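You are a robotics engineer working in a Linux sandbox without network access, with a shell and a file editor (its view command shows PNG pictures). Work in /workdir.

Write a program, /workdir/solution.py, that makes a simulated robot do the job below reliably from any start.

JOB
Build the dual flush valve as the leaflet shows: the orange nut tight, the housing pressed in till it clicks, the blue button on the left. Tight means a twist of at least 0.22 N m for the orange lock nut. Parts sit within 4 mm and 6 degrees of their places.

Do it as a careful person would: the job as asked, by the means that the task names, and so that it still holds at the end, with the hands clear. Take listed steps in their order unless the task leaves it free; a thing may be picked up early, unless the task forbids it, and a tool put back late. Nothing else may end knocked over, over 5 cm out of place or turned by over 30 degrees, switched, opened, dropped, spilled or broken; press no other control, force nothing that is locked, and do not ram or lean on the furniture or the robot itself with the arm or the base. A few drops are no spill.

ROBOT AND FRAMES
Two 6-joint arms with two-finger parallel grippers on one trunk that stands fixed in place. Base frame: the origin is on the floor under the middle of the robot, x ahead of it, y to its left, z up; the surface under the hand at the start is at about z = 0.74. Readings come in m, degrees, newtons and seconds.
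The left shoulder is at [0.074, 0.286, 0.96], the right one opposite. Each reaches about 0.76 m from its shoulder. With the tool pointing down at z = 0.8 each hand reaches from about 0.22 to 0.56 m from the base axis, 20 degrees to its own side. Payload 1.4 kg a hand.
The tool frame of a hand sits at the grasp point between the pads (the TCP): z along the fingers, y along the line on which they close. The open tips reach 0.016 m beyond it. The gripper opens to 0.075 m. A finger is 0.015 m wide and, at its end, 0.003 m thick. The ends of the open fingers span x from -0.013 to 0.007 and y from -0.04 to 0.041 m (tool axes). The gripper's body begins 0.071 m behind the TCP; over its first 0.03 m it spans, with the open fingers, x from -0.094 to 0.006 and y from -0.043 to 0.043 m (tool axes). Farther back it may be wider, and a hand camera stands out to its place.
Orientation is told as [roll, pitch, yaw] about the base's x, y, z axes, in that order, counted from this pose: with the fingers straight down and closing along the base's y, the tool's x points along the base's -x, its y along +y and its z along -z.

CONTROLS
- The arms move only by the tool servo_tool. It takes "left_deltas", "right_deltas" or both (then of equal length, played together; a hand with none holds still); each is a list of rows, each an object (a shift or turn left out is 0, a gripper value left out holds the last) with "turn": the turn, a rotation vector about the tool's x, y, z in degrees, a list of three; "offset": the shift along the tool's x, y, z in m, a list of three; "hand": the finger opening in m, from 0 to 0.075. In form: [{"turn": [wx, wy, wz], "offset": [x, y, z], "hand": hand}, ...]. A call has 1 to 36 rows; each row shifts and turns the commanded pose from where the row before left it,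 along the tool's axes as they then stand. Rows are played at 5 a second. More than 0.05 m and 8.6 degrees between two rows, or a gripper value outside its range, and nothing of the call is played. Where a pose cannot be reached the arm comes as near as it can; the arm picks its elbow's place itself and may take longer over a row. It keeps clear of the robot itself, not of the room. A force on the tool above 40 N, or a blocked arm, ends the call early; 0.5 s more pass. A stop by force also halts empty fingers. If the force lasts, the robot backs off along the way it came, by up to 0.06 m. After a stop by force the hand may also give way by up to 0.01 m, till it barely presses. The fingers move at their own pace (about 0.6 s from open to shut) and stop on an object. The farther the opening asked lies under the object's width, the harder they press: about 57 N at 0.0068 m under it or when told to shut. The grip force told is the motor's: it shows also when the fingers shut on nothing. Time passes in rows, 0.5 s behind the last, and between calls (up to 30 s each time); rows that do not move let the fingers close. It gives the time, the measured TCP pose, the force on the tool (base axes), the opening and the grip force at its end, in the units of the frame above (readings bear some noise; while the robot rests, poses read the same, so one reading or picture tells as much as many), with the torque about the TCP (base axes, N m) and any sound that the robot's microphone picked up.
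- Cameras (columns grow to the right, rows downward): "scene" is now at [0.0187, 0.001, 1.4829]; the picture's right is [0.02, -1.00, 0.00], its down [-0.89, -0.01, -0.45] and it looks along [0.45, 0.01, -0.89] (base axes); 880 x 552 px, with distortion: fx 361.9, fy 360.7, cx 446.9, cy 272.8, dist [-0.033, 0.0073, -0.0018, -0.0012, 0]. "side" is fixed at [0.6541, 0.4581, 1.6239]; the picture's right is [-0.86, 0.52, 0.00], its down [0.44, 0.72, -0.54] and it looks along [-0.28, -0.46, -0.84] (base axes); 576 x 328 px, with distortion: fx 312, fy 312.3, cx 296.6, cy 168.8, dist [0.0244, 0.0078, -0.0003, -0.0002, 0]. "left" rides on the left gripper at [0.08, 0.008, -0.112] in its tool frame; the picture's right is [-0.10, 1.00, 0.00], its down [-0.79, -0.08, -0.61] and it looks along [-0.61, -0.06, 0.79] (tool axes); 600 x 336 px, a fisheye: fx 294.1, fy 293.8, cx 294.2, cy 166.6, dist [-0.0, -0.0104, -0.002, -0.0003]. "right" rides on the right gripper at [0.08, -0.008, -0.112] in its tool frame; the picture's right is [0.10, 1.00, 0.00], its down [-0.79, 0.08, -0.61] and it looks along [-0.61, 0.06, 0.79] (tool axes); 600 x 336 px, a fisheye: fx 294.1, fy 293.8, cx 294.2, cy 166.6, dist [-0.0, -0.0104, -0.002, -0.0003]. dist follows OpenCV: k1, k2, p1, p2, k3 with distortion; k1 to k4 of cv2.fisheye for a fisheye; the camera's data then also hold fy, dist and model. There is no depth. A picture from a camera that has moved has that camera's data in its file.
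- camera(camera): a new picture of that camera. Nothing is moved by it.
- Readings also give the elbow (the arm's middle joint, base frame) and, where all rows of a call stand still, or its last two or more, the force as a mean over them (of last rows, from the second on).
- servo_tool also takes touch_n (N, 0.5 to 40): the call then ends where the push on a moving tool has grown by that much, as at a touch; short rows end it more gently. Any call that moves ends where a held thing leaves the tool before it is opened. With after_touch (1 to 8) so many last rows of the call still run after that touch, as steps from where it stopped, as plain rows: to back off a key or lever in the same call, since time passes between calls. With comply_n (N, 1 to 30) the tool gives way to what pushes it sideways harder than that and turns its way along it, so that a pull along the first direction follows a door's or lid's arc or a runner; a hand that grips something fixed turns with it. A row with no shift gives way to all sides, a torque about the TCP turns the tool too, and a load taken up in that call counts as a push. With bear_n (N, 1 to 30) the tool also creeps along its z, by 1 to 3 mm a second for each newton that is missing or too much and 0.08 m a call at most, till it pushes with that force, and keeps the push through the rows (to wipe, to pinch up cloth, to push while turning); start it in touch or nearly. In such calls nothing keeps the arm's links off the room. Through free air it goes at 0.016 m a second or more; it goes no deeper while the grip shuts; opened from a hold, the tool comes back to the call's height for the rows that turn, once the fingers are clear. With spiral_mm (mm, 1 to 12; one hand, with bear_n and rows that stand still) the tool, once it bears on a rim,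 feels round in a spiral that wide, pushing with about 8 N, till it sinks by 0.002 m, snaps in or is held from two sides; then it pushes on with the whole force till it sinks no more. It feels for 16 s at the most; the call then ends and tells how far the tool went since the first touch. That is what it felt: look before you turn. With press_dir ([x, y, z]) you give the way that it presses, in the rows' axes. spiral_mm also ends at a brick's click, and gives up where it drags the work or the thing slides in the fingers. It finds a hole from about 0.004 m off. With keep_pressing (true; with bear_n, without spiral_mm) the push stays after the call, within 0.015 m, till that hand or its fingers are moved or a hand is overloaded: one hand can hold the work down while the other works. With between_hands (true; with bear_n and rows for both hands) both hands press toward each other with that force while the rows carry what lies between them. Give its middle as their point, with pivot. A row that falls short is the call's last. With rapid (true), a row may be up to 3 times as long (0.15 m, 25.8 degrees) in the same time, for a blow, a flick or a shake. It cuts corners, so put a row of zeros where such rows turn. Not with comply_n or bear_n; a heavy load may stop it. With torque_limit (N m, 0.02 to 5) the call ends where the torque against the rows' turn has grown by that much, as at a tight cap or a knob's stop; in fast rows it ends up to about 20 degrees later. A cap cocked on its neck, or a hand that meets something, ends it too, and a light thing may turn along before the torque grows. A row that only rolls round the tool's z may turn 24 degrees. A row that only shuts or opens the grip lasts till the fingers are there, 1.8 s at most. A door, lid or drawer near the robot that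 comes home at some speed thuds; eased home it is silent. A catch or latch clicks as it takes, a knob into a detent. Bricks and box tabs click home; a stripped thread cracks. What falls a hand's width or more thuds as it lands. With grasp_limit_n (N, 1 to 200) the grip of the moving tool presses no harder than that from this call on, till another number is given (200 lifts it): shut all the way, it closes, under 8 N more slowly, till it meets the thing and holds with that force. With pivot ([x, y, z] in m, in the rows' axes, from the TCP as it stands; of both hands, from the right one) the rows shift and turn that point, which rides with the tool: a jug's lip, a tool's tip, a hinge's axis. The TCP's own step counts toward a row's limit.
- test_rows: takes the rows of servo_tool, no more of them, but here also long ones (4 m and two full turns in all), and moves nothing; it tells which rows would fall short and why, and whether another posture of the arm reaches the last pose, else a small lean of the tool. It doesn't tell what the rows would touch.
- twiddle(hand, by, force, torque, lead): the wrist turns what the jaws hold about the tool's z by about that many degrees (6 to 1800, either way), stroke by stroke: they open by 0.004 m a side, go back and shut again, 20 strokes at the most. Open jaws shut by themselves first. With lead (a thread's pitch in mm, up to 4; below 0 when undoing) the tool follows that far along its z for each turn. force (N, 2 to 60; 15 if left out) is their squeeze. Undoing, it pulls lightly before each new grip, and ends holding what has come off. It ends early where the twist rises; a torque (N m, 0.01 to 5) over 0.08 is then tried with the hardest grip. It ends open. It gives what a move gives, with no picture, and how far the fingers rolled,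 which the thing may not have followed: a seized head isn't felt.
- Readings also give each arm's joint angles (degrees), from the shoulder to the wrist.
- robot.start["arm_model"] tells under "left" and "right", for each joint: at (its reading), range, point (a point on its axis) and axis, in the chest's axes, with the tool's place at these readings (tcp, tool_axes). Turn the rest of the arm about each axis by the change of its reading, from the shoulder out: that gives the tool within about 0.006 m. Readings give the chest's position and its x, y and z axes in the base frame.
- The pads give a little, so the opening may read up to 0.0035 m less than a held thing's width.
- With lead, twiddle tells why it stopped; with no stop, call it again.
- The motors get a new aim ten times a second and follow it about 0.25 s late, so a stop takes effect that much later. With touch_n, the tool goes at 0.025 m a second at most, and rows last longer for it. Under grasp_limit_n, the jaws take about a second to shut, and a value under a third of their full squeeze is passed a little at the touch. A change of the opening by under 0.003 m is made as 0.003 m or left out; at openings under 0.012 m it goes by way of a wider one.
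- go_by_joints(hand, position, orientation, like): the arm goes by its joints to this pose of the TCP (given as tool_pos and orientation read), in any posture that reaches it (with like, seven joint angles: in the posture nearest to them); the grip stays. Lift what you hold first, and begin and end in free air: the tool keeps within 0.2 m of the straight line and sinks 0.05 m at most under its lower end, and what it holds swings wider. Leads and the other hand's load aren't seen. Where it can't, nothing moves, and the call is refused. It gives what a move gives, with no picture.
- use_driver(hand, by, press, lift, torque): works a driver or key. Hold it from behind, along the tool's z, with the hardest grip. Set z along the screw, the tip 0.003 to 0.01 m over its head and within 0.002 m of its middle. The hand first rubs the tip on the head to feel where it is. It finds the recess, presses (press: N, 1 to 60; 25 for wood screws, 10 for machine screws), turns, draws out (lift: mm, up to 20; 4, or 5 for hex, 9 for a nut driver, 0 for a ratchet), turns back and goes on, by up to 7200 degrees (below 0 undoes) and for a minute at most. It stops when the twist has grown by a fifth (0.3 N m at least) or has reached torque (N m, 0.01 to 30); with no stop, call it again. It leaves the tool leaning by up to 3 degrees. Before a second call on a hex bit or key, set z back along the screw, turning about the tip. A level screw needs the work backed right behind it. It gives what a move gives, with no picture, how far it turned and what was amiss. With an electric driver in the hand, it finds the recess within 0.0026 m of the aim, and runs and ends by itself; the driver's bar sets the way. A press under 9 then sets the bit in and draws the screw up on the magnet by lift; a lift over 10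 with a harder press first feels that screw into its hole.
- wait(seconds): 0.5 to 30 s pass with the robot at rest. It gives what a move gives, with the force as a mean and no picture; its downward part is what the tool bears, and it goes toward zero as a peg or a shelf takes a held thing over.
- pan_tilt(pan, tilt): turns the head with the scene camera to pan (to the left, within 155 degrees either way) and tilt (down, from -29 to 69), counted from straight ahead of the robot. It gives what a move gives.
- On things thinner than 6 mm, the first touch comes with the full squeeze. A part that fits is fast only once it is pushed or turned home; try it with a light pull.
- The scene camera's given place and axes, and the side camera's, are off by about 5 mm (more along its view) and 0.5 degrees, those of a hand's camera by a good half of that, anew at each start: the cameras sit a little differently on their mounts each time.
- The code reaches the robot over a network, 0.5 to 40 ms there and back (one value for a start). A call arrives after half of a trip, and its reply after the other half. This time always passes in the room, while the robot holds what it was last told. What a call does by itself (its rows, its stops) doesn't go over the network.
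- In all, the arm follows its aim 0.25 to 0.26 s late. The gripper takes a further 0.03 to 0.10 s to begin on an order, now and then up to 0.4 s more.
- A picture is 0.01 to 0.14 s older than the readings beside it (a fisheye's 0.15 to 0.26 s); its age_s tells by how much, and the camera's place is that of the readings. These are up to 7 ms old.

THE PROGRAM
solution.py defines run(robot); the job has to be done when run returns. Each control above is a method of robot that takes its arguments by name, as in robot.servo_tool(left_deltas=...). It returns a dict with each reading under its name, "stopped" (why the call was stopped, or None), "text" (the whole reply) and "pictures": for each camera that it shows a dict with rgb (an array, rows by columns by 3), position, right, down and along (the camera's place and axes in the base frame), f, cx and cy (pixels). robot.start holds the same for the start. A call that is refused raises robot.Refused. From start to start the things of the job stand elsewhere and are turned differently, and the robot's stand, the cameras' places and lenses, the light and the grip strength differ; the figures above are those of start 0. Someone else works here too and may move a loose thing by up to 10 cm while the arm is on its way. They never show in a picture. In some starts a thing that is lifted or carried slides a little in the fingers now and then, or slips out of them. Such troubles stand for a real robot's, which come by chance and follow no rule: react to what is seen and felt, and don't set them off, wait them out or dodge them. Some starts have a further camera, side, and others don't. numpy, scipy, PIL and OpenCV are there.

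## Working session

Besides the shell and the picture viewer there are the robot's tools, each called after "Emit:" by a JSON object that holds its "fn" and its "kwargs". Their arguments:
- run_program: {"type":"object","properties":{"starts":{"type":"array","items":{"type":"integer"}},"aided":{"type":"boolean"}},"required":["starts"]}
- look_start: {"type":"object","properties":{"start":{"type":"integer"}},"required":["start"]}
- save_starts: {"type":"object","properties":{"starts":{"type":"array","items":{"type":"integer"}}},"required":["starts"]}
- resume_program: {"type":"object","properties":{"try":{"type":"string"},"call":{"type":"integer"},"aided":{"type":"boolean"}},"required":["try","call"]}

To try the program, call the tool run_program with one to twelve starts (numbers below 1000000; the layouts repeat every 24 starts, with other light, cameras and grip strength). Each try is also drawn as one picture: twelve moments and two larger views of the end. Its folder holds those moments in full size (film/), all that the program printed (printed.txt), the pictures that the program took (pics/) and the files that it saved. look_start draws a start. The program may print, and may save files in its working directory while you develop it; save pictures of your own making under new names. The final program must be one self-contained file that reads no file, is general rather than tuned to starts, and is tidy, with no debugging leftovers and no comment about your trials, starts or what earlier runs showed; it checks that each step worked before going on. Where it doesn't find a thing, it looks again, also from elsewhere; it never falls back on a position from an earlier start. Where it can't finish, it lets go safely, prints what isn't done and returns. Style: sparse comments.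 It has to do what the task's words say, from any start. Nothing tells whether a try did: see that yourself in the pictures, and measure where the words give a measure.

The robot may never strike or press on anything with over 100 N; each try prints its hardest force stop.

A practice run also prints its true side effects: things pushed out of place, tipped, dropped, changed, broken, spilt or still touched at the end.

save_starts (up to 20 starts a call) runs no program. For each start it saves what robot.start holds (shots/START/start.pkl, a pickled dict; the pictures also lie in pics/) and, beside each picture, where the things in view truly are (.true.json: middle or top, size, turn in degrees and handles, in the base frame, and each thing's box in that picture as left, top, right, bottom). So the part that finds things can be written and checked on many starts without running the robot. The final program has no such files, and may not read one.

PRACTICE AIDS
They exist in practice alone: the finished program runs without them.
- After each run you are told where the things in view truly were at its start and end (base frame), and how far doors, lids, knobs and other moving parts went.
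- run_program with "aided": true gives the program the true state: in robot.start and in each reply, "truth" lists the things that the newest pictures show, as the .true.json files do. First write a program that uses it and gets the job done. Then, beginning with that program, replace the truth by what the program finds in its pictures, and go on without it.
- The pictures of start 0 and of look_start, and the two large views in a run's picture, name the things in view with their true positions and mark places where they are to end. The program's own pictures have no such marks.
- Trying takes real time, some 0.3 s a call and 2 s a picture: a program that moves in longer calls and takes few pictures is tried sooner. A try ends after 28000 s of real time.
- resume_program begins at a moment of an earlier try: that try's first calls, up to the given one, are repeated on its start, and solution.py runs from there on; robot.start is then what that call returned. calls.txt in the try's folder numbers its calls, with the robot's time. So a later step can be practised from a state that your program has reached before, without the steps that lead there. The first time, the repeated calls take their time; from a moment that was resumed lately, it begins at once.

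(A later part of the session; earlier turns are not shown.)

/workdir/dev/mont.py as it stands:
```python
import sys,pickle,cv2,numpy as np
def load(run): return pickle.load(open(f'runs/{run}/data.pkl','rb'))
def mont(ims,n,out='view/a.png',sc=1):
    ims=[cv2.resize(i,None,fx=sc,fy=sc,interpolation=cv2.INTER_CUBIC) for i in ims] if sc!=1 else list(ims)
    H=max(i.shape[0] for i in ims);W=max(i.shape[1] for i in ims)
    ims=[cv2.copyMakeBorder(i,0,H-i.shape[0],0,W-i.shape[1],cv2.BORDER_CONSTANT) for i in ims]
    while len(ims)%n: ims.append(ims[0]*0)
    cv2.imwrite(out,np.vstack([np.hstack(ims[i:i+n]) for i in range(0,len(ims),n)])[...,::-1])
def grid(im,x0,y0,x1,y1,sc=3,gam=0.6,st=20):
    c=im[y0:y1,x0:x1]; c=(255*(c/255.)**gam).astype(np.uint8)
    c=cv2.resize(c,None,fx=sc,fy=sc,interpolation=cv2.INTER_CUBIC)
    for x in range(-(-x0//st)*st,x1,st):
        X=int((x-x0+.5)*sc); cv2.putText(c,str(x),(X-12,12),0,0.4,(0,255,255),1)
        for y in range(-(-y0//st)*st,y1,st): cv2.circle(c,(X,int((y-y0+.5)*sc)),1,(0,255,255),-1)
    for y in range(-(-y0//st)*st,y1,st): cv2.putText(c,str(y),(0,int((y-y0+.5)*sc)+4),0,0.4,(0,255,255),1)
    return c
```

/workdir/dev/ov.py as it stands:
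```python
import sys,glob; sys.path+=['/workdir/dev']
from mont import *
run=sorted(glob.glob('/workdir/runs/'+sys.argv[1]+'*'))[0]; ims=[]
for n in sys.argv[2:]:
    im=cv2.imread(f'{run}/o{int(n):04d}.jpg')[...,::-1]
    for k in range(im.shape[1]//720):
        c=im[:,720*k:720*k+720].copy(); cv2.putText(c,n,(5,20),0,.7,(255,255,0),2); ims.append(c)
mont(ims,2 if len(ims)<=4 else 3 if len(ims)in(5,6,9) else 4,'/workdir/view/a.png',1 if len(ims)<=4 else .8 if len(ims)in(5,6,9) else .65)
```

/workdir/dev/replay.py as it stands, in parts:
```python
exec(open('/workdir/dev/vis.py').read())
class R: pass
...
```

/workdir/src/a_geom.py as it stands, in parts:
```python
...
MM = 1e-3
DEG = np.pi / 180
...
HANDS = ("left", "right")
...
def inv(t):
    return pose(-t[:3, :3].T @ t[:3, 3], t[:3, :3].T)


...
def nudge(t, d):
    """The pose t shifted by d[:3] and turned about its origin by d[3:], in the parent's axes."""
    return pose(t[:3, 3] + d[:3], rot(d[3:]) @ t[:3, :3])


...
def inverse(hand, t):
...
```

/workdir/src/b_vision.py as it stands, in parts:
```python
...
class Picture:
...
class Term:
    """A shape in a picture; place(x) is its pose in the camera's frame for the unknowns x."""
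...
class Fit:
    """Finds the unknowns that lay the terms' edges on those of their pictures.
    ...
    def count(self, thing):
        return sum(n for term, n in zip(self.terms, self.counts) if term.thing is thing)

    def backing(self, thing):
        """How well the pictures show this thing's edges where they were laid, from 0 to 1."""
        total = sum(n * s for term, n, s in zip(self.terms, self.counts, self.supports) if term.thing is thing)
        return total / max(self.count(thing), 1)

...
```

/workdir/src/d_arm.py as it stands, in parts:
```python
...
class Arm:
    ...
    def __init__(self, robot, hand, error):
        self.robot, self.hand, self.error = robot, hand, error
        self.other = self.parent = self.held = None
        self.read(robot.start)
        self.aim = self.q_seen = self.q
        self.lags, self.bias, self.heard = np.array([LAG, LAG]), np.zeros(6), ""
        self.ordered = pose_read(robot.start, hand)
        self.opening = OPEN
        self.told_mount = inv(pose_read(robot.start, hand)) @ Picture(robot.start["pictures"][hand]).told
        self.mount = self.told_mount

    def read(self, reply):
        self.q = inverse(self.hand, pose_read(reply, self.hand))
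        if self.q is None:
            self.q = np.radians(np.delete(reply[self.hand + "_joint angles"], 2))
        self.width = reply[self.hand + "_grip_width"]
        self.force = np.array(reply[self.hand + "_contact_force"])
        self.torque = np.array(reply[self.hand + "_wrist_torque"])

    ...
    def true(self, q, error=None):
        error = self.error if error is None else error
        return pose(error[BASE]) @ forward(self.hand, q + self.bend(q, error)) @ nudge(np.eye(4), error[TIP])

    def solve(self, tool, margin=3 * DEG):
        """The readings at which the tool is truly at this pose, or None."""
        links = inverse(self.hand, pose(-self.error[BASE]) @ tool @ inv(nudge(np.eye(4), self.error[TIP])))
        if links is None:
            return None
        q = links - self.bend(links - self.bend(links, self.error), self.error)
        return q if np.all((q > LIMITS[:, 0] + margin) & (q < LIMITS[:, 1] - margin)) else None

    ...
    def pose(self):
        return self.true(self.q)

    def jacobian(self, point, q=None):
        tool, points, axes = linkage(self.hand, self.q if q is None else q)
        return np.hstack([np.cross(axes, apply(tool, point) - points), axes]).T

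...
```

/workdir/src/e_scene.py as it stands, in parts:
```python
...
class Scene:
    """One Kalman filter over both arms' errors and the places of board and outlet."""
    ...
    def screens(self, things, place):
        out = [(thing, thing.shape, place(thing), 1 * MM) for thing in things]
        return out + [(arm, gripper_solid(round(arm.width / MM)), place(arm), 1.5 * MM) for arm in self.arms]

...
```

View /workdir/view/a.png

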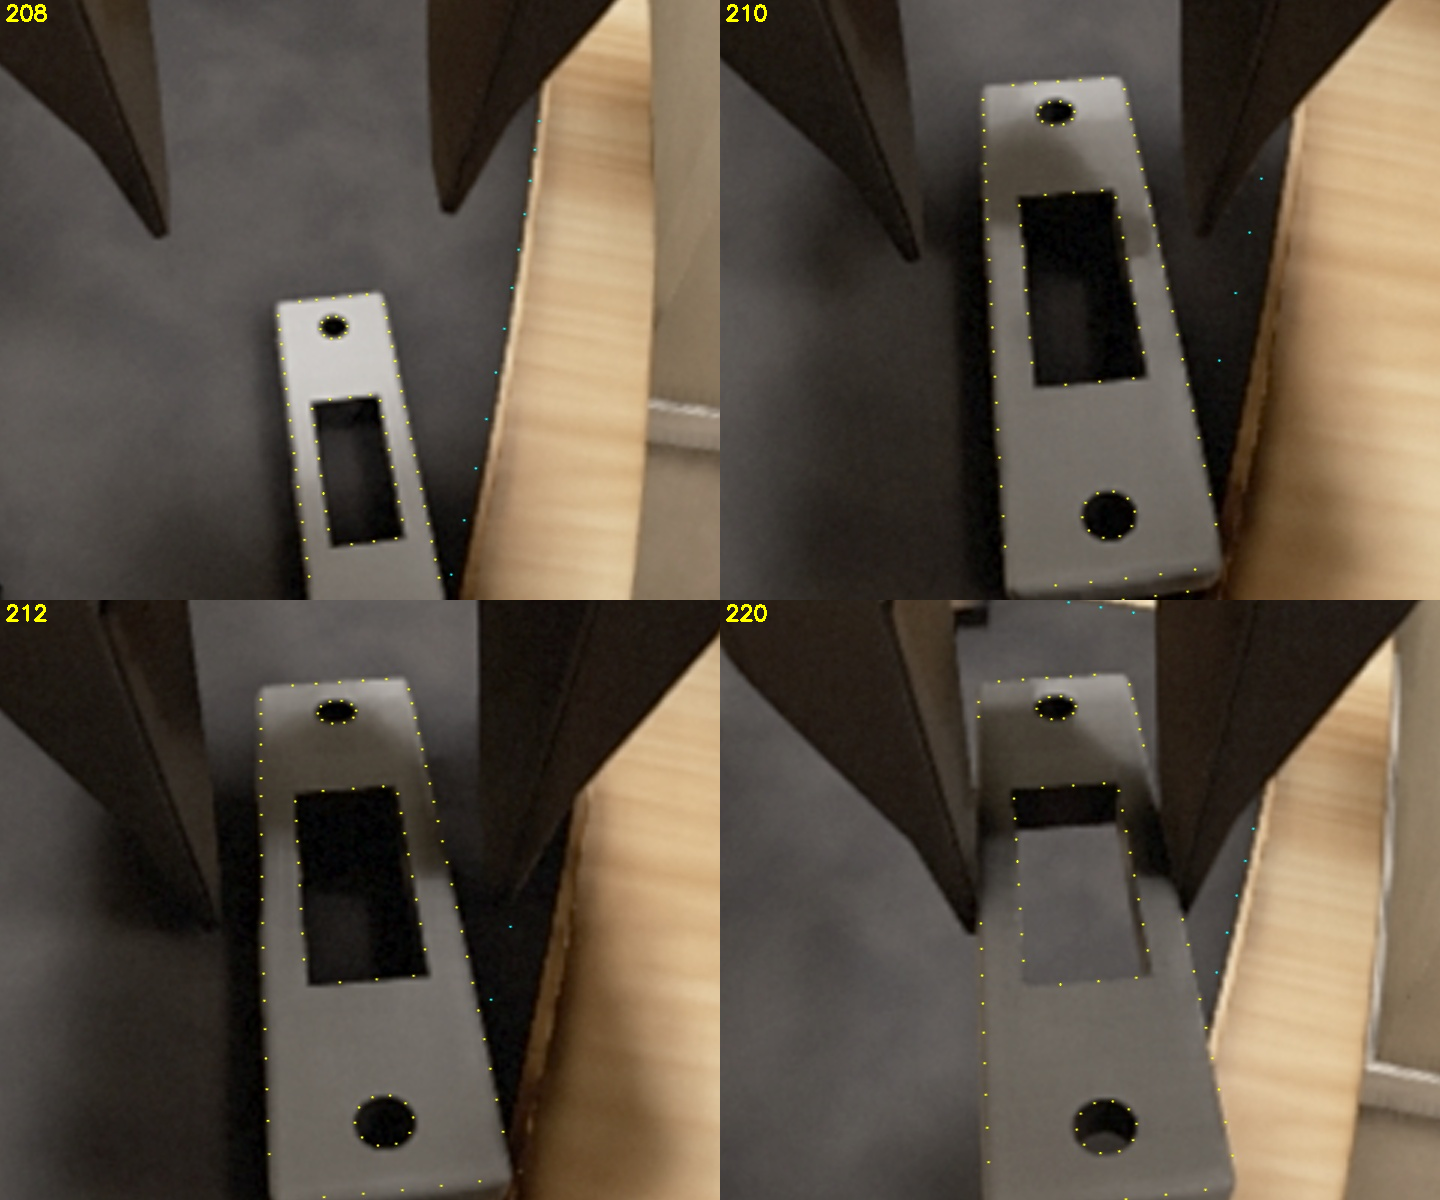

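```bash
cd /workdir && grep " fit " runs/020_start1/log.txt | awk '$1>=0 && $1<=300' | cut -c1-130 | head -70; python dev/ov.py 020_start1 224 246
```

```text
  12   26s   fit l B 282/0.68 O 631/0.54 z 2.3 zp 0.0
  12   26s   fit l B 451/0.12 O 345/0.28 z 1.3 zp 0.0
  12   26s   fit l B 282/0.68 O 631/0.54 z 0.8 zp 0.0
  14   32s   fit l B 532/0.64 O 337/0.67 z 1.2 zp 0.0
  16   35s   fit l B 372/0.62 O 622/0.68 z 0.9 zp 0.0
  18   38s   fit l B 415/0.60 O 586/0.65 z 0.9 zp 0.0
  20   42s   fit l B 516/0.64 O 614/0.67 z 2.2 zp 0.0
  22   48s   fit l B 443/0.56 O 592/0.60 z 1.9 zp 0.0
  25   59s   fit r B 337/0.62 O 624/0.65 z 2.7 zp 0.0
  25   59s   fit r B 338/0.61 O 624/0.64 z 1.3 zp 0.0
  27   64s   fit r B 532/0.59 O 309/0.66 z 1.8 zp 0.0
  29   68s   fit r B 408/0.58 O 622/0.73 z 0.9 zp 0.0
  31   72s   fit r B 438/0.58 O 593/0.72 z 0.9 zp 0.0
  33   77s   fit r B 401/0.73 O 601/0.67 z 0.8 zp 0.0
  35   82s   fit r B 394/0.56 O 594/0.62 z 1.0 zp 0.0
  38  120s   fit r B 276/0.54 O 550/0.70 left leg 92/0.44 z 0.9 zp 0.2
  40  123s   fit r B 342/0.58 O 522/0.72 left leg 106/0.52 z 0.9 zp 0.2
  42  126s   fit r B 380/0.59 O 428/0.73 left leg 106/0.57 z 1.2 zp 0.3
  55  147s   fit r B 291/0.57 O 566/0.70 left leg 86/0.47 z 0.8 zp 0.8
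  59  156s   fit lr B 403/0.45 O 658/0.32 left leg 132/0.48 z 4.5 zp 0.5
  62  159s   fit lr B 378/0.44 O 768/0.36 left leg 132/0.47 z 0.9 zp 0.5
  73  172s   fit lr B 389/0.46 O 749/0.36 left leg 131/0.48 z 1.4 zp 0.5
  76  174s   fit lr B 385/0.45 O 748/0.36 left leg 132/0.47 z 0.8 zp 0.1
  88  188s   fit lr B 381/0.43 O 744/0.37 left leg 132/0.47 z 1.4 zp 0.1
 100  202s   fit lr B 374/0.41 O 749/0.38 left leg 131/0.48 z 1.9 zp 0.1
 112  216s   fit lr B 375/0.42 O 752/0.36 left leg 131/0.49 z 1.2 zp 0.2
 124  230s   fit lr B 377/0.44 O 746/0.37 left leg 131/0.49 z 0.9 zp 0.4
 136  244s   fit lr B 377/0.43 O 750/0.37 left leg 131/0.48 z 1.0 zp 0.2
 157  273s   fit lr B 378/0.43 O 777/0.38 left leg 90/0.49 z 1.5 zp 0.1
 161  278s   fit lr B 378/0.43 O 655/0.34 left leg 179/0.46 z 0.9 zp 0.9
 164  288s   fit r B 369/0.62 O 253/0.77 right leg 106/0.54 z 1.7 zp 0.4
 166  291s   fit r B 364/0.56 O 145/0.80 right leg 106/0.54 z 4.0 zp 0.5
 168  294s   fit r B 356/0.56 O 48/0.85 right leg 106/0.54 z 2.1 zp 0.1
 172  303s   fit r B 383/0.61 O 303/0.76 right leg 81/0.58 z 2.1 zp 0.4
 176  312s   fit lr B 619/0.40 O 1025/0.41 right leg 125/0.41 z 3.7 zp 0.6
 179  315s   fit lr B 577/0.41 O 1021/0.41 right leg 126/0.40 z 2.6 zp 0.1
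 183  318s   fit lr B 549/0.41 O 999/0.40 right leg 128/0.43 z 0.7 zp 0.9
 189  324s   fit lr B 553/0.41 O 1015/0.40 right leg 126/0.40 z 1.6 zp 0.2
 199  338s   fit lr B 567/0.41 O 967/0.38 right leg 82/0.42 z 2.1 zp 0.5
 203  344s   fit lr B 540/0.43 O 990/0.38 right leg 176/0.35 z 1.0 zp 1.0
 208  363s   fit l B 316/0.34 O 112/0.44 bridge 144/0.77 z 5.9 zp 1.4
 210  366s   fit l B 214/0.35 O 122/0.32 bridge 189/0.66 z 3.0 zp 1.7
 212  369s   fit l B 188/0.31 O 99/0.33 bridge 198/0.55 z 1.3 zp 0.5
 220  383s   fit l B 306/0.34 O 209/0.35 bridge 163/0.45 z 1.1 zp 0.6
 224  394s   fit lr B 305/0.50 O 187/0.21 bridge 345/0.38 left leg 148/0.38 right leg 85/0.45 z 2.5 zp 1.4
 227  397s   fit lr B 288/0.49 O 150/0.21 bridge 340/0.35 left leg 125/0.44 right leg 85/0.51 z 1.1 zp 0.9
 234  404s   fit lr B 289/0.57 O 188/0.28 bridge 341/0.37 left leg 110/0.42 right leg 86/0.57 z 4.2 zp 1.1
 246  418s   fit lr B 267/0.63 O 170/0.33 bridge 342/0.35 left leg 103/0.44 right leg 72/0.57 z 1.9 zp 0.7
 258  432s   fit lr B 269/0.60 O 176/0.35 bridge 341/0.34 left leg 108/0.43 right leg 77/0.54 z 1.9 zp 1.6
 264  438s   fit lr B 292/0.58 O 185/0.34 bridge 339/0.35 left leg 108/0.41 right leg 78/0.52 z 2.7 zp 0.5
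 272  447s   fit lr B 291/0.61 O 180/0.33 bridge 339/0.36 left leg 109/0.40 right leg 87/0.56 z 1.4 zp 0.9
 278  453s   fit lr B 291/0.58 O 186/0.34 bridge 340/0.36 left leg 109/0.40 right leg 88/0.58 z 1.6 zp 0.6
 290  467s   fit lr B 289/0.60 O 196/0.36 bridge 339/0.37 left leg 115/0.41 right leg 88/0.55 z 1.8 zp 0.4
```

View /workdir/view/a.png

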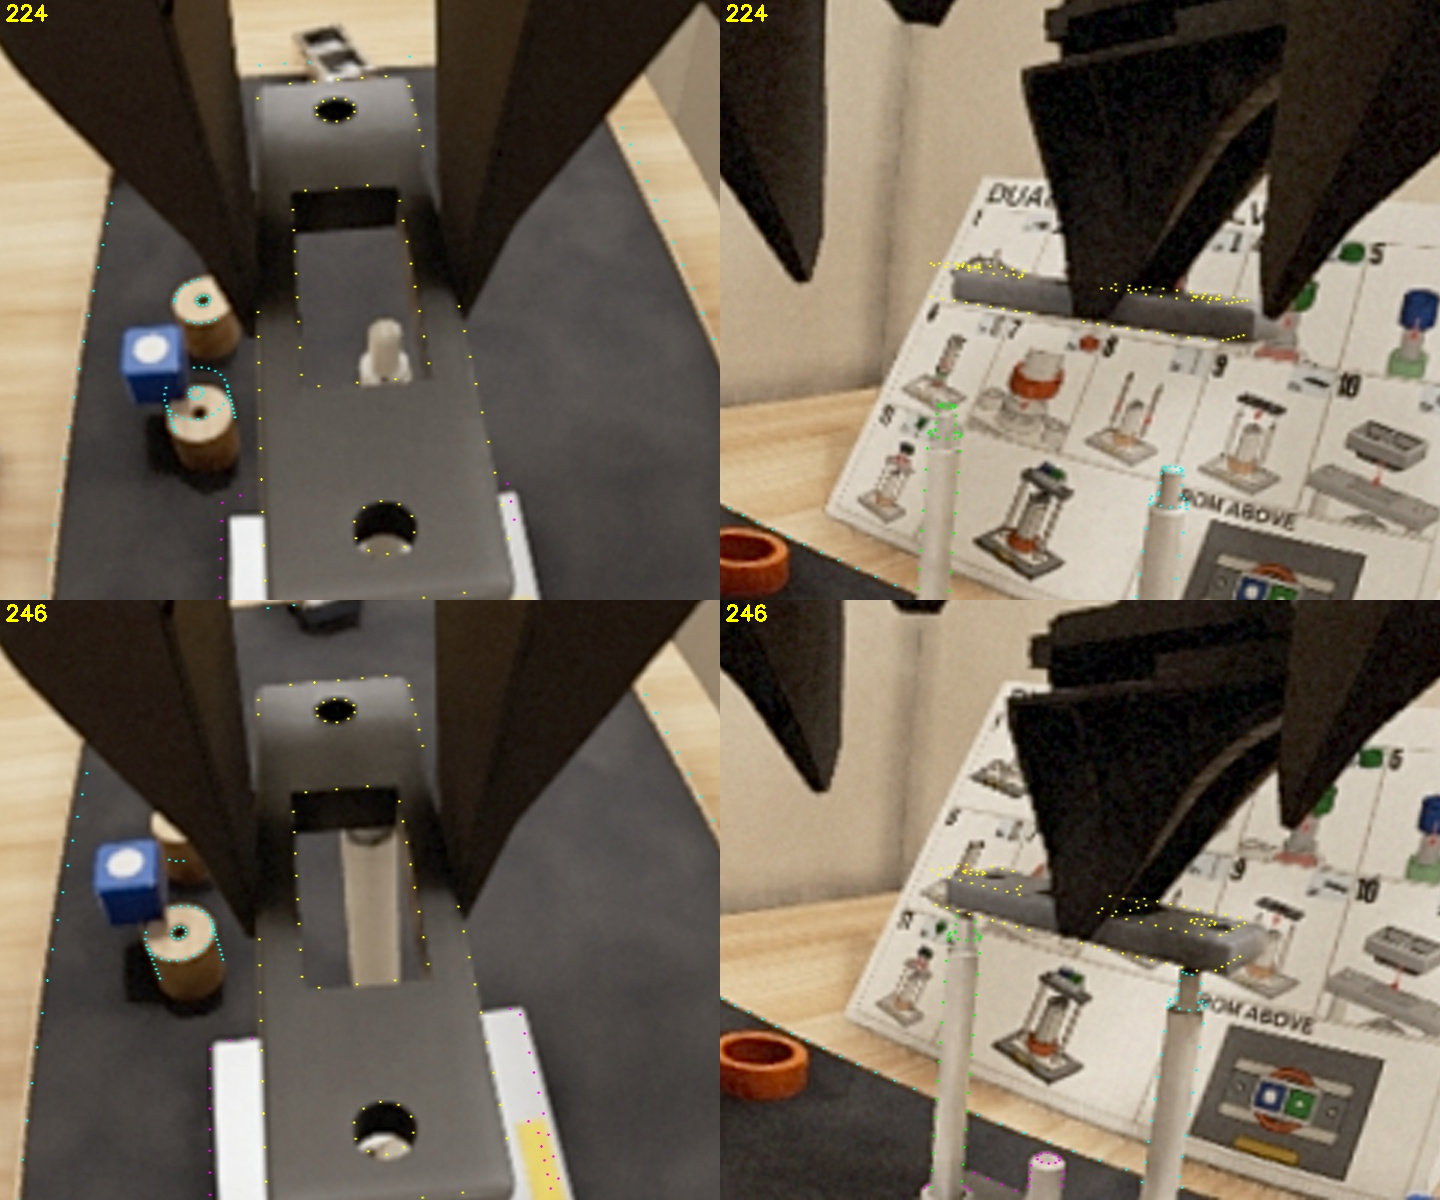

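```bash
cd /workdir && cat dev/vis.py dev/ck.py && ls runs/020_start1/ | grep -v "^o0\|^ck" ; ls runs/020_start1/pics | head -8; ls runs/020_start1/pics | wc -l; head -c 600 runs/020_start1/pics/*_left.json | head -12; head -20 runs/020_start1/calls.txt | cut -c1-150
```

```text
import sys,glob,pickle,json,time
sys.path+=['/workdir/dev','/workdir']
from mont import *
for _f in sorted(glob.glob('/workdir/src/[a-z]_*.py')): exec(compile(open(_f).read(),_f,'exec'))
np.set_printoptions(precision=2,suppress=True,linewidth=200)
def draw(terms,x,sc=3,crop=None,gam=0.7):
    pic=terms[0].picture
    im=(255*(np.asarray(pic.data['rgb'])/255.)**gam).astype(np.uint8)
    im=cv2.resize(im,None,fx=sc,fy=sc,interpolation=cv2.INTER_CUBIC)
    for k,t in enumerate(terms):
        if not t.sample(x): continue
        for u,v in t.pixels: cv2.circle(im,(int(((u+.5)*sc-.5)*16),int(((v+.5)*sc-.5)*16)),int(9 if sc>2 else 6),[(0,255,255),(255,0,255),(255,255,0),(0,255,0)][k%4],-1,cv2.LINE_AA,4)
    if crop is not None:
        u,v,w,h=crop; u=int(np.clip(u-w//2,0,im.shape[1]/sc-w)*sc); v=int(np.clip(v-h//2,0,im.shape[0]/sc-h)*sc)
        im=im[v:v+int(h*sc),u:u+int(w*sc)]
    return im
def read_pose(r,h): return pose(r[h+'_tool_pos'],Rotation.from_euler('xyz',r[h+'_orientation'],degrees=True).as_matrix()@DOWN)
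class DimTerm(Term):
    def __init__(s,pic,make,place,cols,dcols,**k):
        Term.__init__(s,pic,None,place,**k); s.make=make; s.cols=cols; s.dcols=dcols
    def sample(s,x):
        s.shape=s.make(x); n=Term.sample(s,x); s.eye=inv(s.place(x))[:3,3]
        if n:
            o=s.shape.outline(s.eye)[:,:3]; s.n=len(o); s.idx=np.linalg.norm(s.points[:,None]-o[None],axis=2).argmin(1)
        return n
    def slopes(s,x,basis):
        J=np.zeros((len(s.points),basis.shape[1]))
        for j,b in enumerate(basis.T):
            i=np.flatnonzero(b)[0]
            if i in s.dcols:
                for e in (1e-3,-1e-3):
                    o=s.make(x+e*b).outline(s.eye)
                    if len(o)==s.n: break
                P=apply(s.place(x+e*b),o[s.idx,:3])
            elif i in s.cols: e=1e-3; P=apply(s.place(x+e*b),s.points)
            else: continue
            J[:,j]=((s.picture.project(P)-s.pixels)*s.normal).sum(1)/e
        return J
def mount0(h):
    s=SIDE[h]; u,_,vt=np.linalg.svd(np.array([[-.0974*s,-.7868,-.6095],[.9953,-.077*s,-.0598*s],[0,-.6124,.7906]]))
    return pose([.0799,.0079*s,-.1111],u@vt)
import sys,glob,pickle
run=glob.glob('/workdir/runs/'+sys.argv[1]+'*')[0]; n=int(sys.argv[2])
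d=[r for r in pickle.load(open(run+'/rec.pkl','rb')) if r[0]=='fit' and r[1]==n][-1][3]
pickle.dump(d,open(run+'/ck%04d.pkl'%n,'wb')); print(run+'/ck%04d.pkl'%n)
calls.txt
film
film.png
log.txt
pics
printed.txt
rec.pkl
solution.py
000_left.json
000_left.png
000_right.json
000_right.png
000_scene.json
000_scene.png
000_side.json
000_side.png
292
==> runs/020_start1/pics/000_left.json <==
{"position": [0.2334, 0.1166, 1.0818], "right": [0.1134, 0.9935, -0.0122], "down": [0.7869, -0.0823, 0.6116], "along": [0.6066, -0.079, -0.7911], "f": 294.1, "cx": 294.2, "cy": 166.6, "fy": 293.8, "dist": [-0.0, -0.0104, -0.002, -0.0003], "model": "fisheye", "age_s": 0.194}
==> runs/020_start1/pics/006_left.json <==
{"position": [0.1612, 0.367, 1.0437], "right": [0.0712, 0.995, 0.0704], "down": [0.1217, -0.0787, 0.9895], "along": [0.99, -0.0618, -0.1266], "f": 294.1, "cx": 294.2, "cy": 166.6, "fy": 293.8, "dist": [-0.0, -0.0104, -0.002, -0.0003], "model": "fisheye", "age_s": 0.193}
==> runs/020_start1/pics/008_left.json <==
{"position": [0.1615, 0.3671, 1.0435], "right": [0.0709, 0.995, 0.0711], "down": [0.1202, -0.0792, 0.9896], "along": [0.9902, -0.0616, -0.1252], "f": 294.1, "cx": 294.2, "cy": 166.6, "fy": 293.8, "dist": [-0.0, -0.0104, -0.002, -0.0003], "model": "fisheye", "age_s": 0.198}
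==> runs/020_start1/pics/016_left.json <==
{"position": [0.3131, 0.1781, 1.0406], "right": [0.7715, 0.6358, 0.0249], "down": [0.3737, -0.4844, 0.7909], "along": [0.515, -0.6009, -0.6113], "f": 294.1, "cx": 294.2, "cy": 166.6, "fy": 293.8, "dist": [-0.0, -0.0104, -0.002, -0.0003], "model": "fisheye", "age_s": 0.184}
==> runs/020_start1/pics/019_left.json <==
{"position": [0.1126, 0.2497, 1.0701], "right": [0.1038, 0.994, -0.0347], "down": [0.6961, -0.0477, 0.7163], "along": [0.7104, -0.0985, -0.6969], "f": 294.1, "cx": 294.2, "cy": 166.6, "fy": 293.8, "dist": [-0.0, -0.0104, -0.002, -0.0003], "model": "fisheye", "age_s": 0.185}
==> runs/020_start1/pics/021_left.json <==
{"position": [0.1855, 0.2258, 1.04], "right": [-0.165, 0.9861, -0.0199], "down": [0.5742, 0.1124, 0.8109], "along": [0.8019, 0.1223, -0.5848], "f": 294.1, "cx": 294.2, "cy": 166.6, "fy": 293.8, "dist": [-0.0, -0.0104, -0.002, -0.0003], "model": "fisheye", "age_s": 0.204}
1 5.9 s servo_tool
2 10.7 s servo_tool
3 12.8 s servo_tool
4 12.8 s camera
5 15.0 s servo_tool
6 15.0 s camera
7 17.6 s servo_tool
8 17.7 s camera
9 20.0 s servo_tool
10 20.1 s camera
11 26.3 s servo_tool
12 26.4 s camera
13 32.0 s servo_tool
14 32.1 s camera
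15 34.6 s servo_tool
16 34.6 s camera
17 38.4 s servo_tool
18 38.4 s camera
19 42.4 s servo_tool
20 42.5 s camera
```

```bash
cd /workdir && cat > dev/campose.py <<'EOF'
# offline: true camera poses of all pictures of a run -> view/cam_RUN.pkl
exec(open('/workdir/dev/vis.py').read())
from PIL import Image
run=sys.argv[1]; d='/workdir/runs/'+run
rec=pickle.load(open(d+'/rec.pkl','rb'))
def load(f):
    x=json.load(open(f)); x['rgb']=np.array(Image.open(f[:-5]+'.png').convert('RGB')); return x
class R:
    start=None
st=pickle.load(open('/workdir/shots/%s/start.pkl'%run.split('start')[1],'rb')); R.start=st
sc=Scene(R)
fits=[r for r in rec if r[0]=='fit']
ref=[r for r in fits if r[1]<=36][-1][3]
pics={h:[] for h in HANDS}
for f in sorted(glob.glob(d+'/pics/*_left.json')+glob.glob(d+'/pics/*_right.json')):
    h='left' if 'left.' in f else 'right'; x=json.load(open(f)); a=sc.arms[HANDS.index(h)]
    u,_,vt=np.linalg.svd(np.array([x['right'],x['down'],x['along']]).T)
    pics[h].append((f,inverse(h,pose(x['position'],u@vt)@inv(ref['arms'][HANDS.index(h)]['told_mount']))))
out=[]; last={h:np.zeros(6) for h in HANDS}; prevq={h:[] for h in HANDS}
for r in rec:
    if r[0]=='cmd': prevq[r[2]].append((r[3],r[4],r[5],r[6])); continue
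    _,n,ps,state=r
    for _,h,q,w in ps:
        if np.abs(q-last[h]).max()<3*DEG: continue
        last[h]=q; i=HANDS.index(h); arm=sc.arms[i]
        f=min(pics[h],key=lambda p:np.abs(p[1]-q).max() if p[1] is not None else 9)[0]
        sc.state[:]=ref['state']; sc.state[18:24]=0; sc.state[42:48]=0
        for a,x in zip(sc.arms,state['arms']): vars(a).update(x)
        for p,(k,l) in zip(sc.parts,state['parts']): p.parent,p.local=(None if k is None else sc.anchors[k]),l
        pic=Picture(load(f)); J=arm.jacobian(np.zeros(3),q); T=arm.true(q)
        known=[sc.board,sc.outlet]+[p for p in sc.parts if p.parent]
        def place(t):
            if t is arm or getattr(t,'parent',None) is arm:
                c=inv(T@arm.mount)@t.pose; return lambda x:c
            W=t.pose; return lambda x:inv(nudge(T,x)@arm.mount)@W
        scr=sc.screens(known,place)
        terms=[Term(pic,t.shape,place(t),[s[1:] for s in scr if s[0] is not t],thing=t) for t in (sc.board,sc.outlet)]
        B=np.hstack([J*0.9*DEG,np.diag([2*MM]*3+[.3*DEG]*3)]); u,s,_=np.linalg.svd(B,full_matrices=False)
        ft=Fit(terms,u*s,500)
        M=nudge(T,ft.x); dq=inverse(h,M)-q
        print(n,h[0],(q/DEG).round(0),'B %d/%.2f O %d/%.2f'%(ft.count(sc.board),ft.backing(sc.board),ft.count(sc.outlet),ft.backing(sc.outlet)),'res',(np.linalg.solve(J,ft.x)/DEG).round(1),flush=True)
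        out.append(dict(n=n,h=h,q=q,T=M,cov=ft.cov,back=ft.support,count=sum(ft.counts),hist=prevq[h][-3:],held=[p.name for p in sc.parts if p.parent is arm],f=f))
pickle.dump(out,open('/workdir/view/cam_%s.pkl'%run,'wb'))
EOF
ls shots | tr '\n' ' '; export OMP_NUM_THREADS=1 OPENBLAS_NUM_THREADS=1; (time python dev/campose.py 020_start1 > view/c1.txt 2>&1 &) ; time python dev/campose.py 020_start12 > view/c12.txt 2>&1; head -50 view/c1.txt
```

```text
0 1 10 11 12 13 14 15 16 17 18 19 2 20 21 22 23 3 4 5 6 7 8 9 12 l [ 32.  20.  86.  60.  87. -13.] B 283/0.63 O 631/0.54 res [-1.7  4.8 -6.2  1.3 -0.1 -1.7]
14 l [ 18. -23. 124.  71.  90.  18.] B 532/0.64 O 338/0.67 res [-1.6  5.3 -2.9 -2.7 -0.1 -1.9]
16 l [ 13. -13. 121.  57.  95.  27.] B 371/0.61 O 623/0.68 res [-0.5  5.3 -4.1 -1.5 -0.1 -0.6]
18 l [ 9. 12. 97. 54. 91.  9.] B 413/0.59 O 586/0.63 res [ 0.1  5.  -5.9  0.6  0.2 -0. ]
20 l [-23. -12. 117.  68.  86. -24.] B 517/0.64 O 614/0.66 res [ 2.6  4.6 -3.2 -1.9 -0.3  2.6]
22 l [ 11.   3. 106.  62.  75. -64.] B 443/0.53 O 595/0.58 res [-0.5  4.9 -5.1  0.   0.2 -0.1]
25 r [45. 18. 88. 59. 90.  1.] B 337/0.62 O 624/0.65 res [-0.   0.   0.1 -0.   0.1 -0. ]
27 r [ 42. -27. 129.  70.  98.  43.] B 532/0.59 O 309/0.66 res [-0.1  0.  -0.2  0.  -0.3 -0.2]
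29 r [ 24.  -2. 112.  64.  99.  41.] B 408/0.58 O 622/0.73 res [ 0.2 -0.1  0.1 -0.2  0.   0.1]
31 r [17. 21. 85. 65. 93. 20.] B 438/0.59 O 593/0.72 res [ 0.1 -0.   0.1 -0.2  0.1  0. ]
33 r [ -9. -28. 130.  67.  87.  -5.] B 401/0.73 O 601/0.67 res [ 0.1  0.1  0.  -0.2 -0.2 -0. ]
35 r [ 19.  11.  97.  69.  77. -52.] B 394/0.56 O 594/0.62 res [-0.1 -0.1  0.1 -0.1  0.1  0.1]
38 r [11. 29. 76. 60. 87. -1.] B 276/0.55 O 550/0.70 res [-0.3 -0.1  0.3 -0.4 -0.3 -0.2]
40 r [11. 29. 88. 47. 88. -1.] B 342/0.58 O 521/0.72 res [-0.2 -0.1  0.2 -0.2 -0.2  0. ]
42 r [11. 33. 94. 37. 88. -1.] B 380/0.59 O 428/0.73 res [-0.2 -0.3  0.4 -0.2 -0.1  0. ]
55 r [11. 29. 76. 60. 88. -1.] B 291/0.58 O 566/0.70 res [-0.3  0.1  0.1 -0.2 -0.3 -0.1]
59 l [ -0.  -4. 150.  -4.  43. -46.] B 297/0.26 O 553/0.36 res [-1.8  2.  -2.4 -0.7 -0.3 -1.5]
59 r [45. 53. 40. 69. 88.  3.] B 85/0.78 O 96/0.80 res [-0.1  0.4 -0.5  0.2  0.1 -0.3]
62 r [45. 54. 45. 66. 89.  3.] B 76/0.80 O 206/0.65 res [-0.1  0.3 -0.3  0.1  0.1 -0.2]
73 r [45. 52. 51. 60. 89.  4.] B 77/0.82 O 224/0.61 res [-0.1  0.3 -0.3  0.1  0.1 -0.2]
136 r [45. 52. 52. 60. 88.  0.] B 69/0.80 O 227/0.62 res [-0.1  0.3 -0.3  0.   0.3 -0.3]
157 r [45. 54. 52. 59. 89.  4.] B 70/0.85 O 282/0.61 res [-0.   0.4 -0.4  0.2  0.2 -0.2]
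161 r [45. 56. 37. 73. 89.  3.] B 70/0.77 O 164/0.65 res [-0.   0.2  0.1 -0.1  0.2 -0.1]
164 r [ 3. 38. 60. 76. 90.  6.] B 369/0.62 O 253/0.77 res [ 0.1  0.2 -0.4  0.1 -0.   0. ]
166 r [ 3. 37. 74. 63. 89.  6.] B 364/0.60 O 143/0.81 res [-0.1 -0.  -0.1  0.1  0.2  0.2]
168 r [ 3. 40. 81. 53. 89.  6.] B 357/0.58 O 48/0.85 res [-0.1 -0.2  0.1  0.1  0.1  0.2]
172 r [ 3. 39. 60. 77. 89.  6.] B 384/0.62 O 302/0.76 res [-0.1 -0.1  0.2 -0.3 -0.2  0. ]
176 l [ 22.  -1. 150. -20.  57. -26.] B 377/0.56 O 487/0.59 res [-2.1  5.8 -5.7  1.  -1.2 -1.5]
176 r [37. 49. 50. 77. 87. -5.] B 228/0.53 O 529/0.64 res [-0.2  0.2 -0.  -0.2  0.3  0. ]
179 r [37. 50. 52. 74. 87. -5.] B 234/0.52 O 523/0.63 res [-0.2  0.4 -0.5  0.1 -0.  -0. ]
183 r [38. 50. 55. 71. 88. -6.] B 243/0.53 O 509/0.63 res [-0.2  0.5 -0.7  0.2 -0.  -0. ]
199 r [37. 49. 63. 64. 88. -5.] B 264/0.51 O 489/0.60 res [-0.1  0.2 -0.2  0.   0.1 -0.1]
203 r [37. 49. 51. 77. 88. -5.] B 232/0.56 O 512/0.60 res [-0.1  0.3 -0.3  0.   0.1 -0. ]
208 l [61. 45. 63. 58. 86. -8.] B 311/0.19 O 141/0.23 res [ 0.3  0.6 -0.5  0.5  1.2 -0.9]
210 l [62. 50. 74. 42. 86. -6.] B 218/0.18 O 127/0.27 res [-0.7 -0.5  0.1 -0.2  0.5 -0.4]
212 l [63. 51. 77. 39. 86. -5.] B 220/0.17 O 85/0.39 res [ 0.4 -1.   1.   0.4  0.4  0.2]
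220 l [63. 44. 66. 58. 86. -5.] B 307/0.54 O 203/0.67 res [-2.5  3.9 -5.2  1.9  0.3 -2.7]
224 l [ 40.  44.  45.  81.  80. -50.] B 231/0.43 O 168/0.45 res [-1.2  2.7 -4.4  0.7  0.7 -1.9]
224 r [ 55. -18. 134.  18. 109.  18.] B 84/0.90 O 36/0.63 res [-0.1 -0.3  0.3  0.1  0.1 -0.3]
227 l [ 40.  41.  56.  73.  79. -51.] B 223/0.46 O 139/0.20 res [-1.   1.9 -2.6 -0.1  1.  -1.1]
234 l [ 40.  39.  62.  68.  80. -51.] B 195/0.51 O 123/0.11 res [-1.8  0.4 -0.2 -0.8  1.2 -2. ]
310 l [ 40.  37.  67.  64.  82. -53.] B 169/0.52 O 132/0.12 res [-1.8  0.6 -0.7 -0.6  1.2 -2.1]
381 l [ 41.  37.  65.  66.  83. -56.] B 203/0.42 O 136/0.53 res [-1.6  1.8 -2.3 -0.6  0.7 -2. ]
425 l [ 40.  35.  70.  61.  82. -57.] B 188/0.53 O 159/0.43 res [-2.1  3.3 -4.3  0.4 -0.5 -1.9]
428 l [ 40.  37.  66.  67.  81. -57.] B 217/0.51 O 132/0.11 res [-1.8  0.7 -1.  -0.4  1.2 -2. ]
544 l [ 40.  35.  71.  61.  82. -57.] B 194/0.44 O 162/0.43 res [-1.6  2.  -2.8 -0.4  0.6 -2. ]
547 l [ 40.  36.  67.  65.  81. -58.] B 220/0.50 O 146/0.11 res [-2.   0.7 -1.  -0.3  1.1 -2.1]
656 l [ 40.  35.  74.  57.  81. -57.] B 182/0.50 O 165/0.10 res [-2.   0.8 -1.  -0.3  1.  -2.3]
real	0m10.841s
user	0m9.750s
sys	0m0.372s

real	0m13.253s
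user	0m12.080s
sys	0m0.357s
```

```bash
cd /workdir && cat > dev/st.py <<'EOF'
import pickle,sys,numpy as np,json,glob
np.set_printoptions(precision=1,suppress=True,linewidth=200)
run=sys.argv[1]; rec=pickle.load(open('/workdir/runs/%s/rec.pkl'%run,'rb')); D=np.pi/180
t=json.load(open(glob.glob('/workdir/shots/%s/pics/*scene.true.json'%run.split('start')[1])[0]))
t=t if isinstance(t,list) else t.get('things',t)
print([x['centre'] for x in t if 'outlet' in x['name']])
for r in rec:
    if r[0]=='fit' and r[1] in map(int,sys.argv[2:]):
        s=r[3]['state']; c=np.sqrt(np.diag(r[3]['cov']))
        print(r[1],'L',s[:9]/D,s[9:12]*1e3,'R',s[24:33]/D,s[33:36]*1e3,'B',s[48:50]*1e3,'O',s[51:53]*1e3,'sd',c[51:53]*1e3)
EOF
python dev/st.py 020_start1 12 14 22 25 27 35 55 59 161; python dev/st.py 020_start12 22 35; python dev/st.py 020_start4 22 35;python dev/st.py 020_start9 22 35; grep " l " view/c12.txt | head -20
```

```text
[[0.41, 0.03, 0.784]]
12 L [-0.1 -0.2  0.5  2.5  1.7 -0.2 -0.2  0.6  0.4] [ 0.  -0.   0.8] R [-0.  0. -0. -0. -0. -0.  0. -0. -0.] [-0.  0.  0.] B [399.1  32.1] O [399.   32.6] sd [8.6 9.4]
12 L [ 0.  -0.2  0.6  2.5  1.8 -0.2 -0.3  0.7  0.4] [ 0.  -0.   0.8] R [-0.  0. -0.  0.  0. -0.  0. -0. -0.] [-0.  0.  0.] B [398.2  31.1] O [398.   31.6] sd [6.5 5.5]
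14 L [-0.  -0.8  0.7  2.3  1.9  0.1  0.9  0.8  0.5] [ 0.  -0.   0.6] R [ 0. -0. -0. -0.  0. -0. -0. -0. -0.] [ 0.  0. -0.] B [399.4  32.1] O [399.3  32.6] sd [4.1 4.7]
22 L [-0.1 -0.8  0.6  2.6  2.   0.5  1.1  0.6  0.6] [ 0.  -0.   0.7] R [-0.  0.  0. -0. -0. -0.  0.  0.  0.] [-0.  0.  0.] B [399.1  33.5] O [399.   33.8] sd [3.8 4.4]
25 L [-0.1 -0.8  0.6  2.6  2.   0.5  1.1  0.6  0.6] [ 0.1 -0.   0.7] R [ 0.4 -0.1 -0.8 -2.9  1.9 -0.8 -0.2 -0.9 -0.4] [-0.1  0.  -0.9] B [430.4  24.9] O [430.4  25. ] sd [ 8.9 10. ]
25 L [-0.1 -0.8  0.6  2.6  2.   0.5  1.1  0.6  0.6] [ 0.1 -0.   0.7] R [ 0.6 -0.1 -0.7 -2.9  1.8 -0.9 -0.2 -0.9 -0.4] [-0.   0.  -0.9] B [428.6  26.6] O [428.6  26.6] sd [6. 7.]
27 L [-0.1 -0.8  0.6  2.6  2.   0.5  1.1  0.6  0.6] [ 0.1 -0.   0.7] R [ 1.  -0.3 -0.8 -3.2  1.2 -2.2  0.4 -0.7 -0.3] [-0.   0.  -0.9] B [425.1  31.9] O [425.1  32. ] sd [4.1 4.7]
35 L [-0.1 -0.8  0.6  2.6  2.   0.5  1.1  0.6  0.6] [ 0.1 -0.   0.7] R [ 1.  -0.5 -0.7 -3.3  1.3 -2.2  0.7 -0.8 -0.4] [-0.   0.  -0.9] B [424.9  31.8] O [424.9  32. ] sd [3.8 4.2]
55 L [-0.1 -0.8  0.6  2.6  2.   0.5  1.1  0.6  0.6] [ 0.1 -0.   0.7] R [ 1.  -0.4 -0.5 -3.6  1.2 -2.3  0.6 -0.4 -0.6] [-0.  0.  0.] B [425.   32.2] O [425.   32.4] sd [3.8 4.1]
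59 L [-1.6 -1.   0.5  2.6  2.   0.7  1.4  0.7 -0.7] [ 0.8 -2.9  1. ] R [ 0.5 -0.6 -0.3 -3.7  1.2 -2.3  1.  -0.3 -0.5] [-0.8  2.9  0.6] B [426.9  31.5] O [427.   31.6] sd [1.9 2.5]
161 L [-1.6 -1.   0.5  2.6  2.   0.7  1.5  0.8 -0.6] [ 0.8 -3.1  1.3] R [ 0.5 -0.6 -0.3 -3.7  1.3 -2.3  1.2 -0.4 -0.7] [-0.7  3.1  0.4] B [427.1  31.5] O [427.2  31.6] sd [1.8 2.4]
[[0.46, 0.03, 0.784]]
22 L [ 0.3 -0.8  0.2  1.2  0.9 -1.8  1.3  0.5  0.2] [ 0.  -0.   0.2] R [ 0.  0.  0. -0. -0.  0. -0. -0. -0.] [0. 0. 0.] B [454.   30.6] O [454.   31.2] sd [5.5 7.7]
35 L [ 0.3 -0.8  0.2  1.2  1.  -1.8  1.3  0.5  0.2] [ 0.  -0.   0.3] R [ 0.1 -0.3  0.   0.1  0.7 -0.5  0.5  0.  -0.1] [-0.   0.   0.2] B [459.7  28.8] O [459.5  28.9] sd [7.9 9.4]
[[0.51, -0.07, 0.784]]
22 L [-0.4 -0.4 -0.1 -2.   1.   0.1 -0.1  0.4  0.1] [-0.1  0.1 -0.6] R [ 0. -0. -0.  0.  0.  0.  0. -0.  0.] [-0.  0. -0.] B [523.3 -64.6] O [523.2 -64.1] sd [5.7 6.8]
35 L [-0.4 -0.4 -0.1 -2.   1.   0.1 -0.1  0.4  0.1] [-0.1  0.1 -0.6] R [ 0.2 -0.1 -0.9 -2.3  0.2 -0.6  0.3 -0.8 -0.3] [ 0.   0.  -0.8] B [521.6 -69. ] O [521.4 -68.9] sd [3.6 6. ]
[[0.41, -0.07, 0.784]]
22 L [-0.6 -0.6  0.2 -0.7  0.6  1.4  0.4 -0.3 -0.3] [ 0.   0.1 -0.2] R [-0. -0.  0. -0. -0.  0.  0. -0.  0.] [-0.  0. -0.] B [417.7 -66.8] O [417.7 -66.3] sd [8.6 8.4]
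35 L [-0.6 -0.6  0.2 -0.7  0.6  1.4  0.4 -0.3 -0.3] [ 0.   0.1 -0.2] R [ 0.1 -0.2 -0.4 -0.2 -0.9 -0.3  0.5  0.3  0.1] [ 0.  -0.   0.2] B [410.5 -66.8] O [410.4 -66.7] sd [5.4 7.7]
12 l [ 32.  20.  85.  61.  87. -13.] B 431/0.50 O 630/0.50 res [ 0.2  1.3 -1.7  0.3  0.6  0.1]
14 l [ 21. -30. 130.  64.  94.  21.] B 547/0.59 O 300/0.53 res [ 0.1  1.2 -0.4 -0.9  0.1 -0.2]
16 l [ 11.  -0. 109.  57.  96.  28.] B 364/0.54 O 622/0.57 res [ 0.7  1.1 -1.2  0.2  0.2  0.5]
18 l [ 8. 23. 80. 60. 91. 10.] B 420/0.52 O 592/0.52 res [ 0.6  1.  -1.5  0.4  0.4  0.5]
20 l [-24. -17. 123.  59.  83. -21.] B 522/0.56 O 600/0.52 res [ 0.7  0.8 -0.3 -0.6 -0.4  0.8]
22 l [  9.  14.  93.  66.  76. -64.] B 453/0.51 O 595/0.47 res [-0.1  0.9 -1.4  0.2  0.1  0.3]
59 l [ 31. -12. 146.   1.  90.   3.] B 372/0.55 O 577/0.51 res [-0.1  1.6 -1.  -0.4  0.4 -0.4]
103 l [ 18.   3. 145. -15.  56. -25.] B 278/0.46 O 505/0.51 res [-0.1  1.1 -1.3  0.3  0.4 -0.1]
173 l [ 65.  -0. 114.  33. 136.  52.] B 368/0.56 O 25/0.51 res [-0.1  1.3 -0.5 -0.4  0.7 -0.8]
240 l [  9. -12. 127.  22.  49. -34.] B 320/0.57 O 21/0.47 res [-0.1  0.4 -0.4 -0.2  0.4  0.5]
345 l [42. 55. 40. 54. 85. -6.] B 318/0.51 O 0/0.00 res [-0.3  2.1 -3.7  1.9  0.5 -0.3]
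347 l [43. 56. 60. 33. 84. -6.] B 266/0.52 O 10/0.72 res [-0.4  1.8 -3.2  1.7  0.6 -0.5]
362 l [42. 55. 40. 53. 84. -7.] B 297/0.49 O 0/0.00 res [-0.3  1.1 -1.7  0.7  0.5 -0.2]
```

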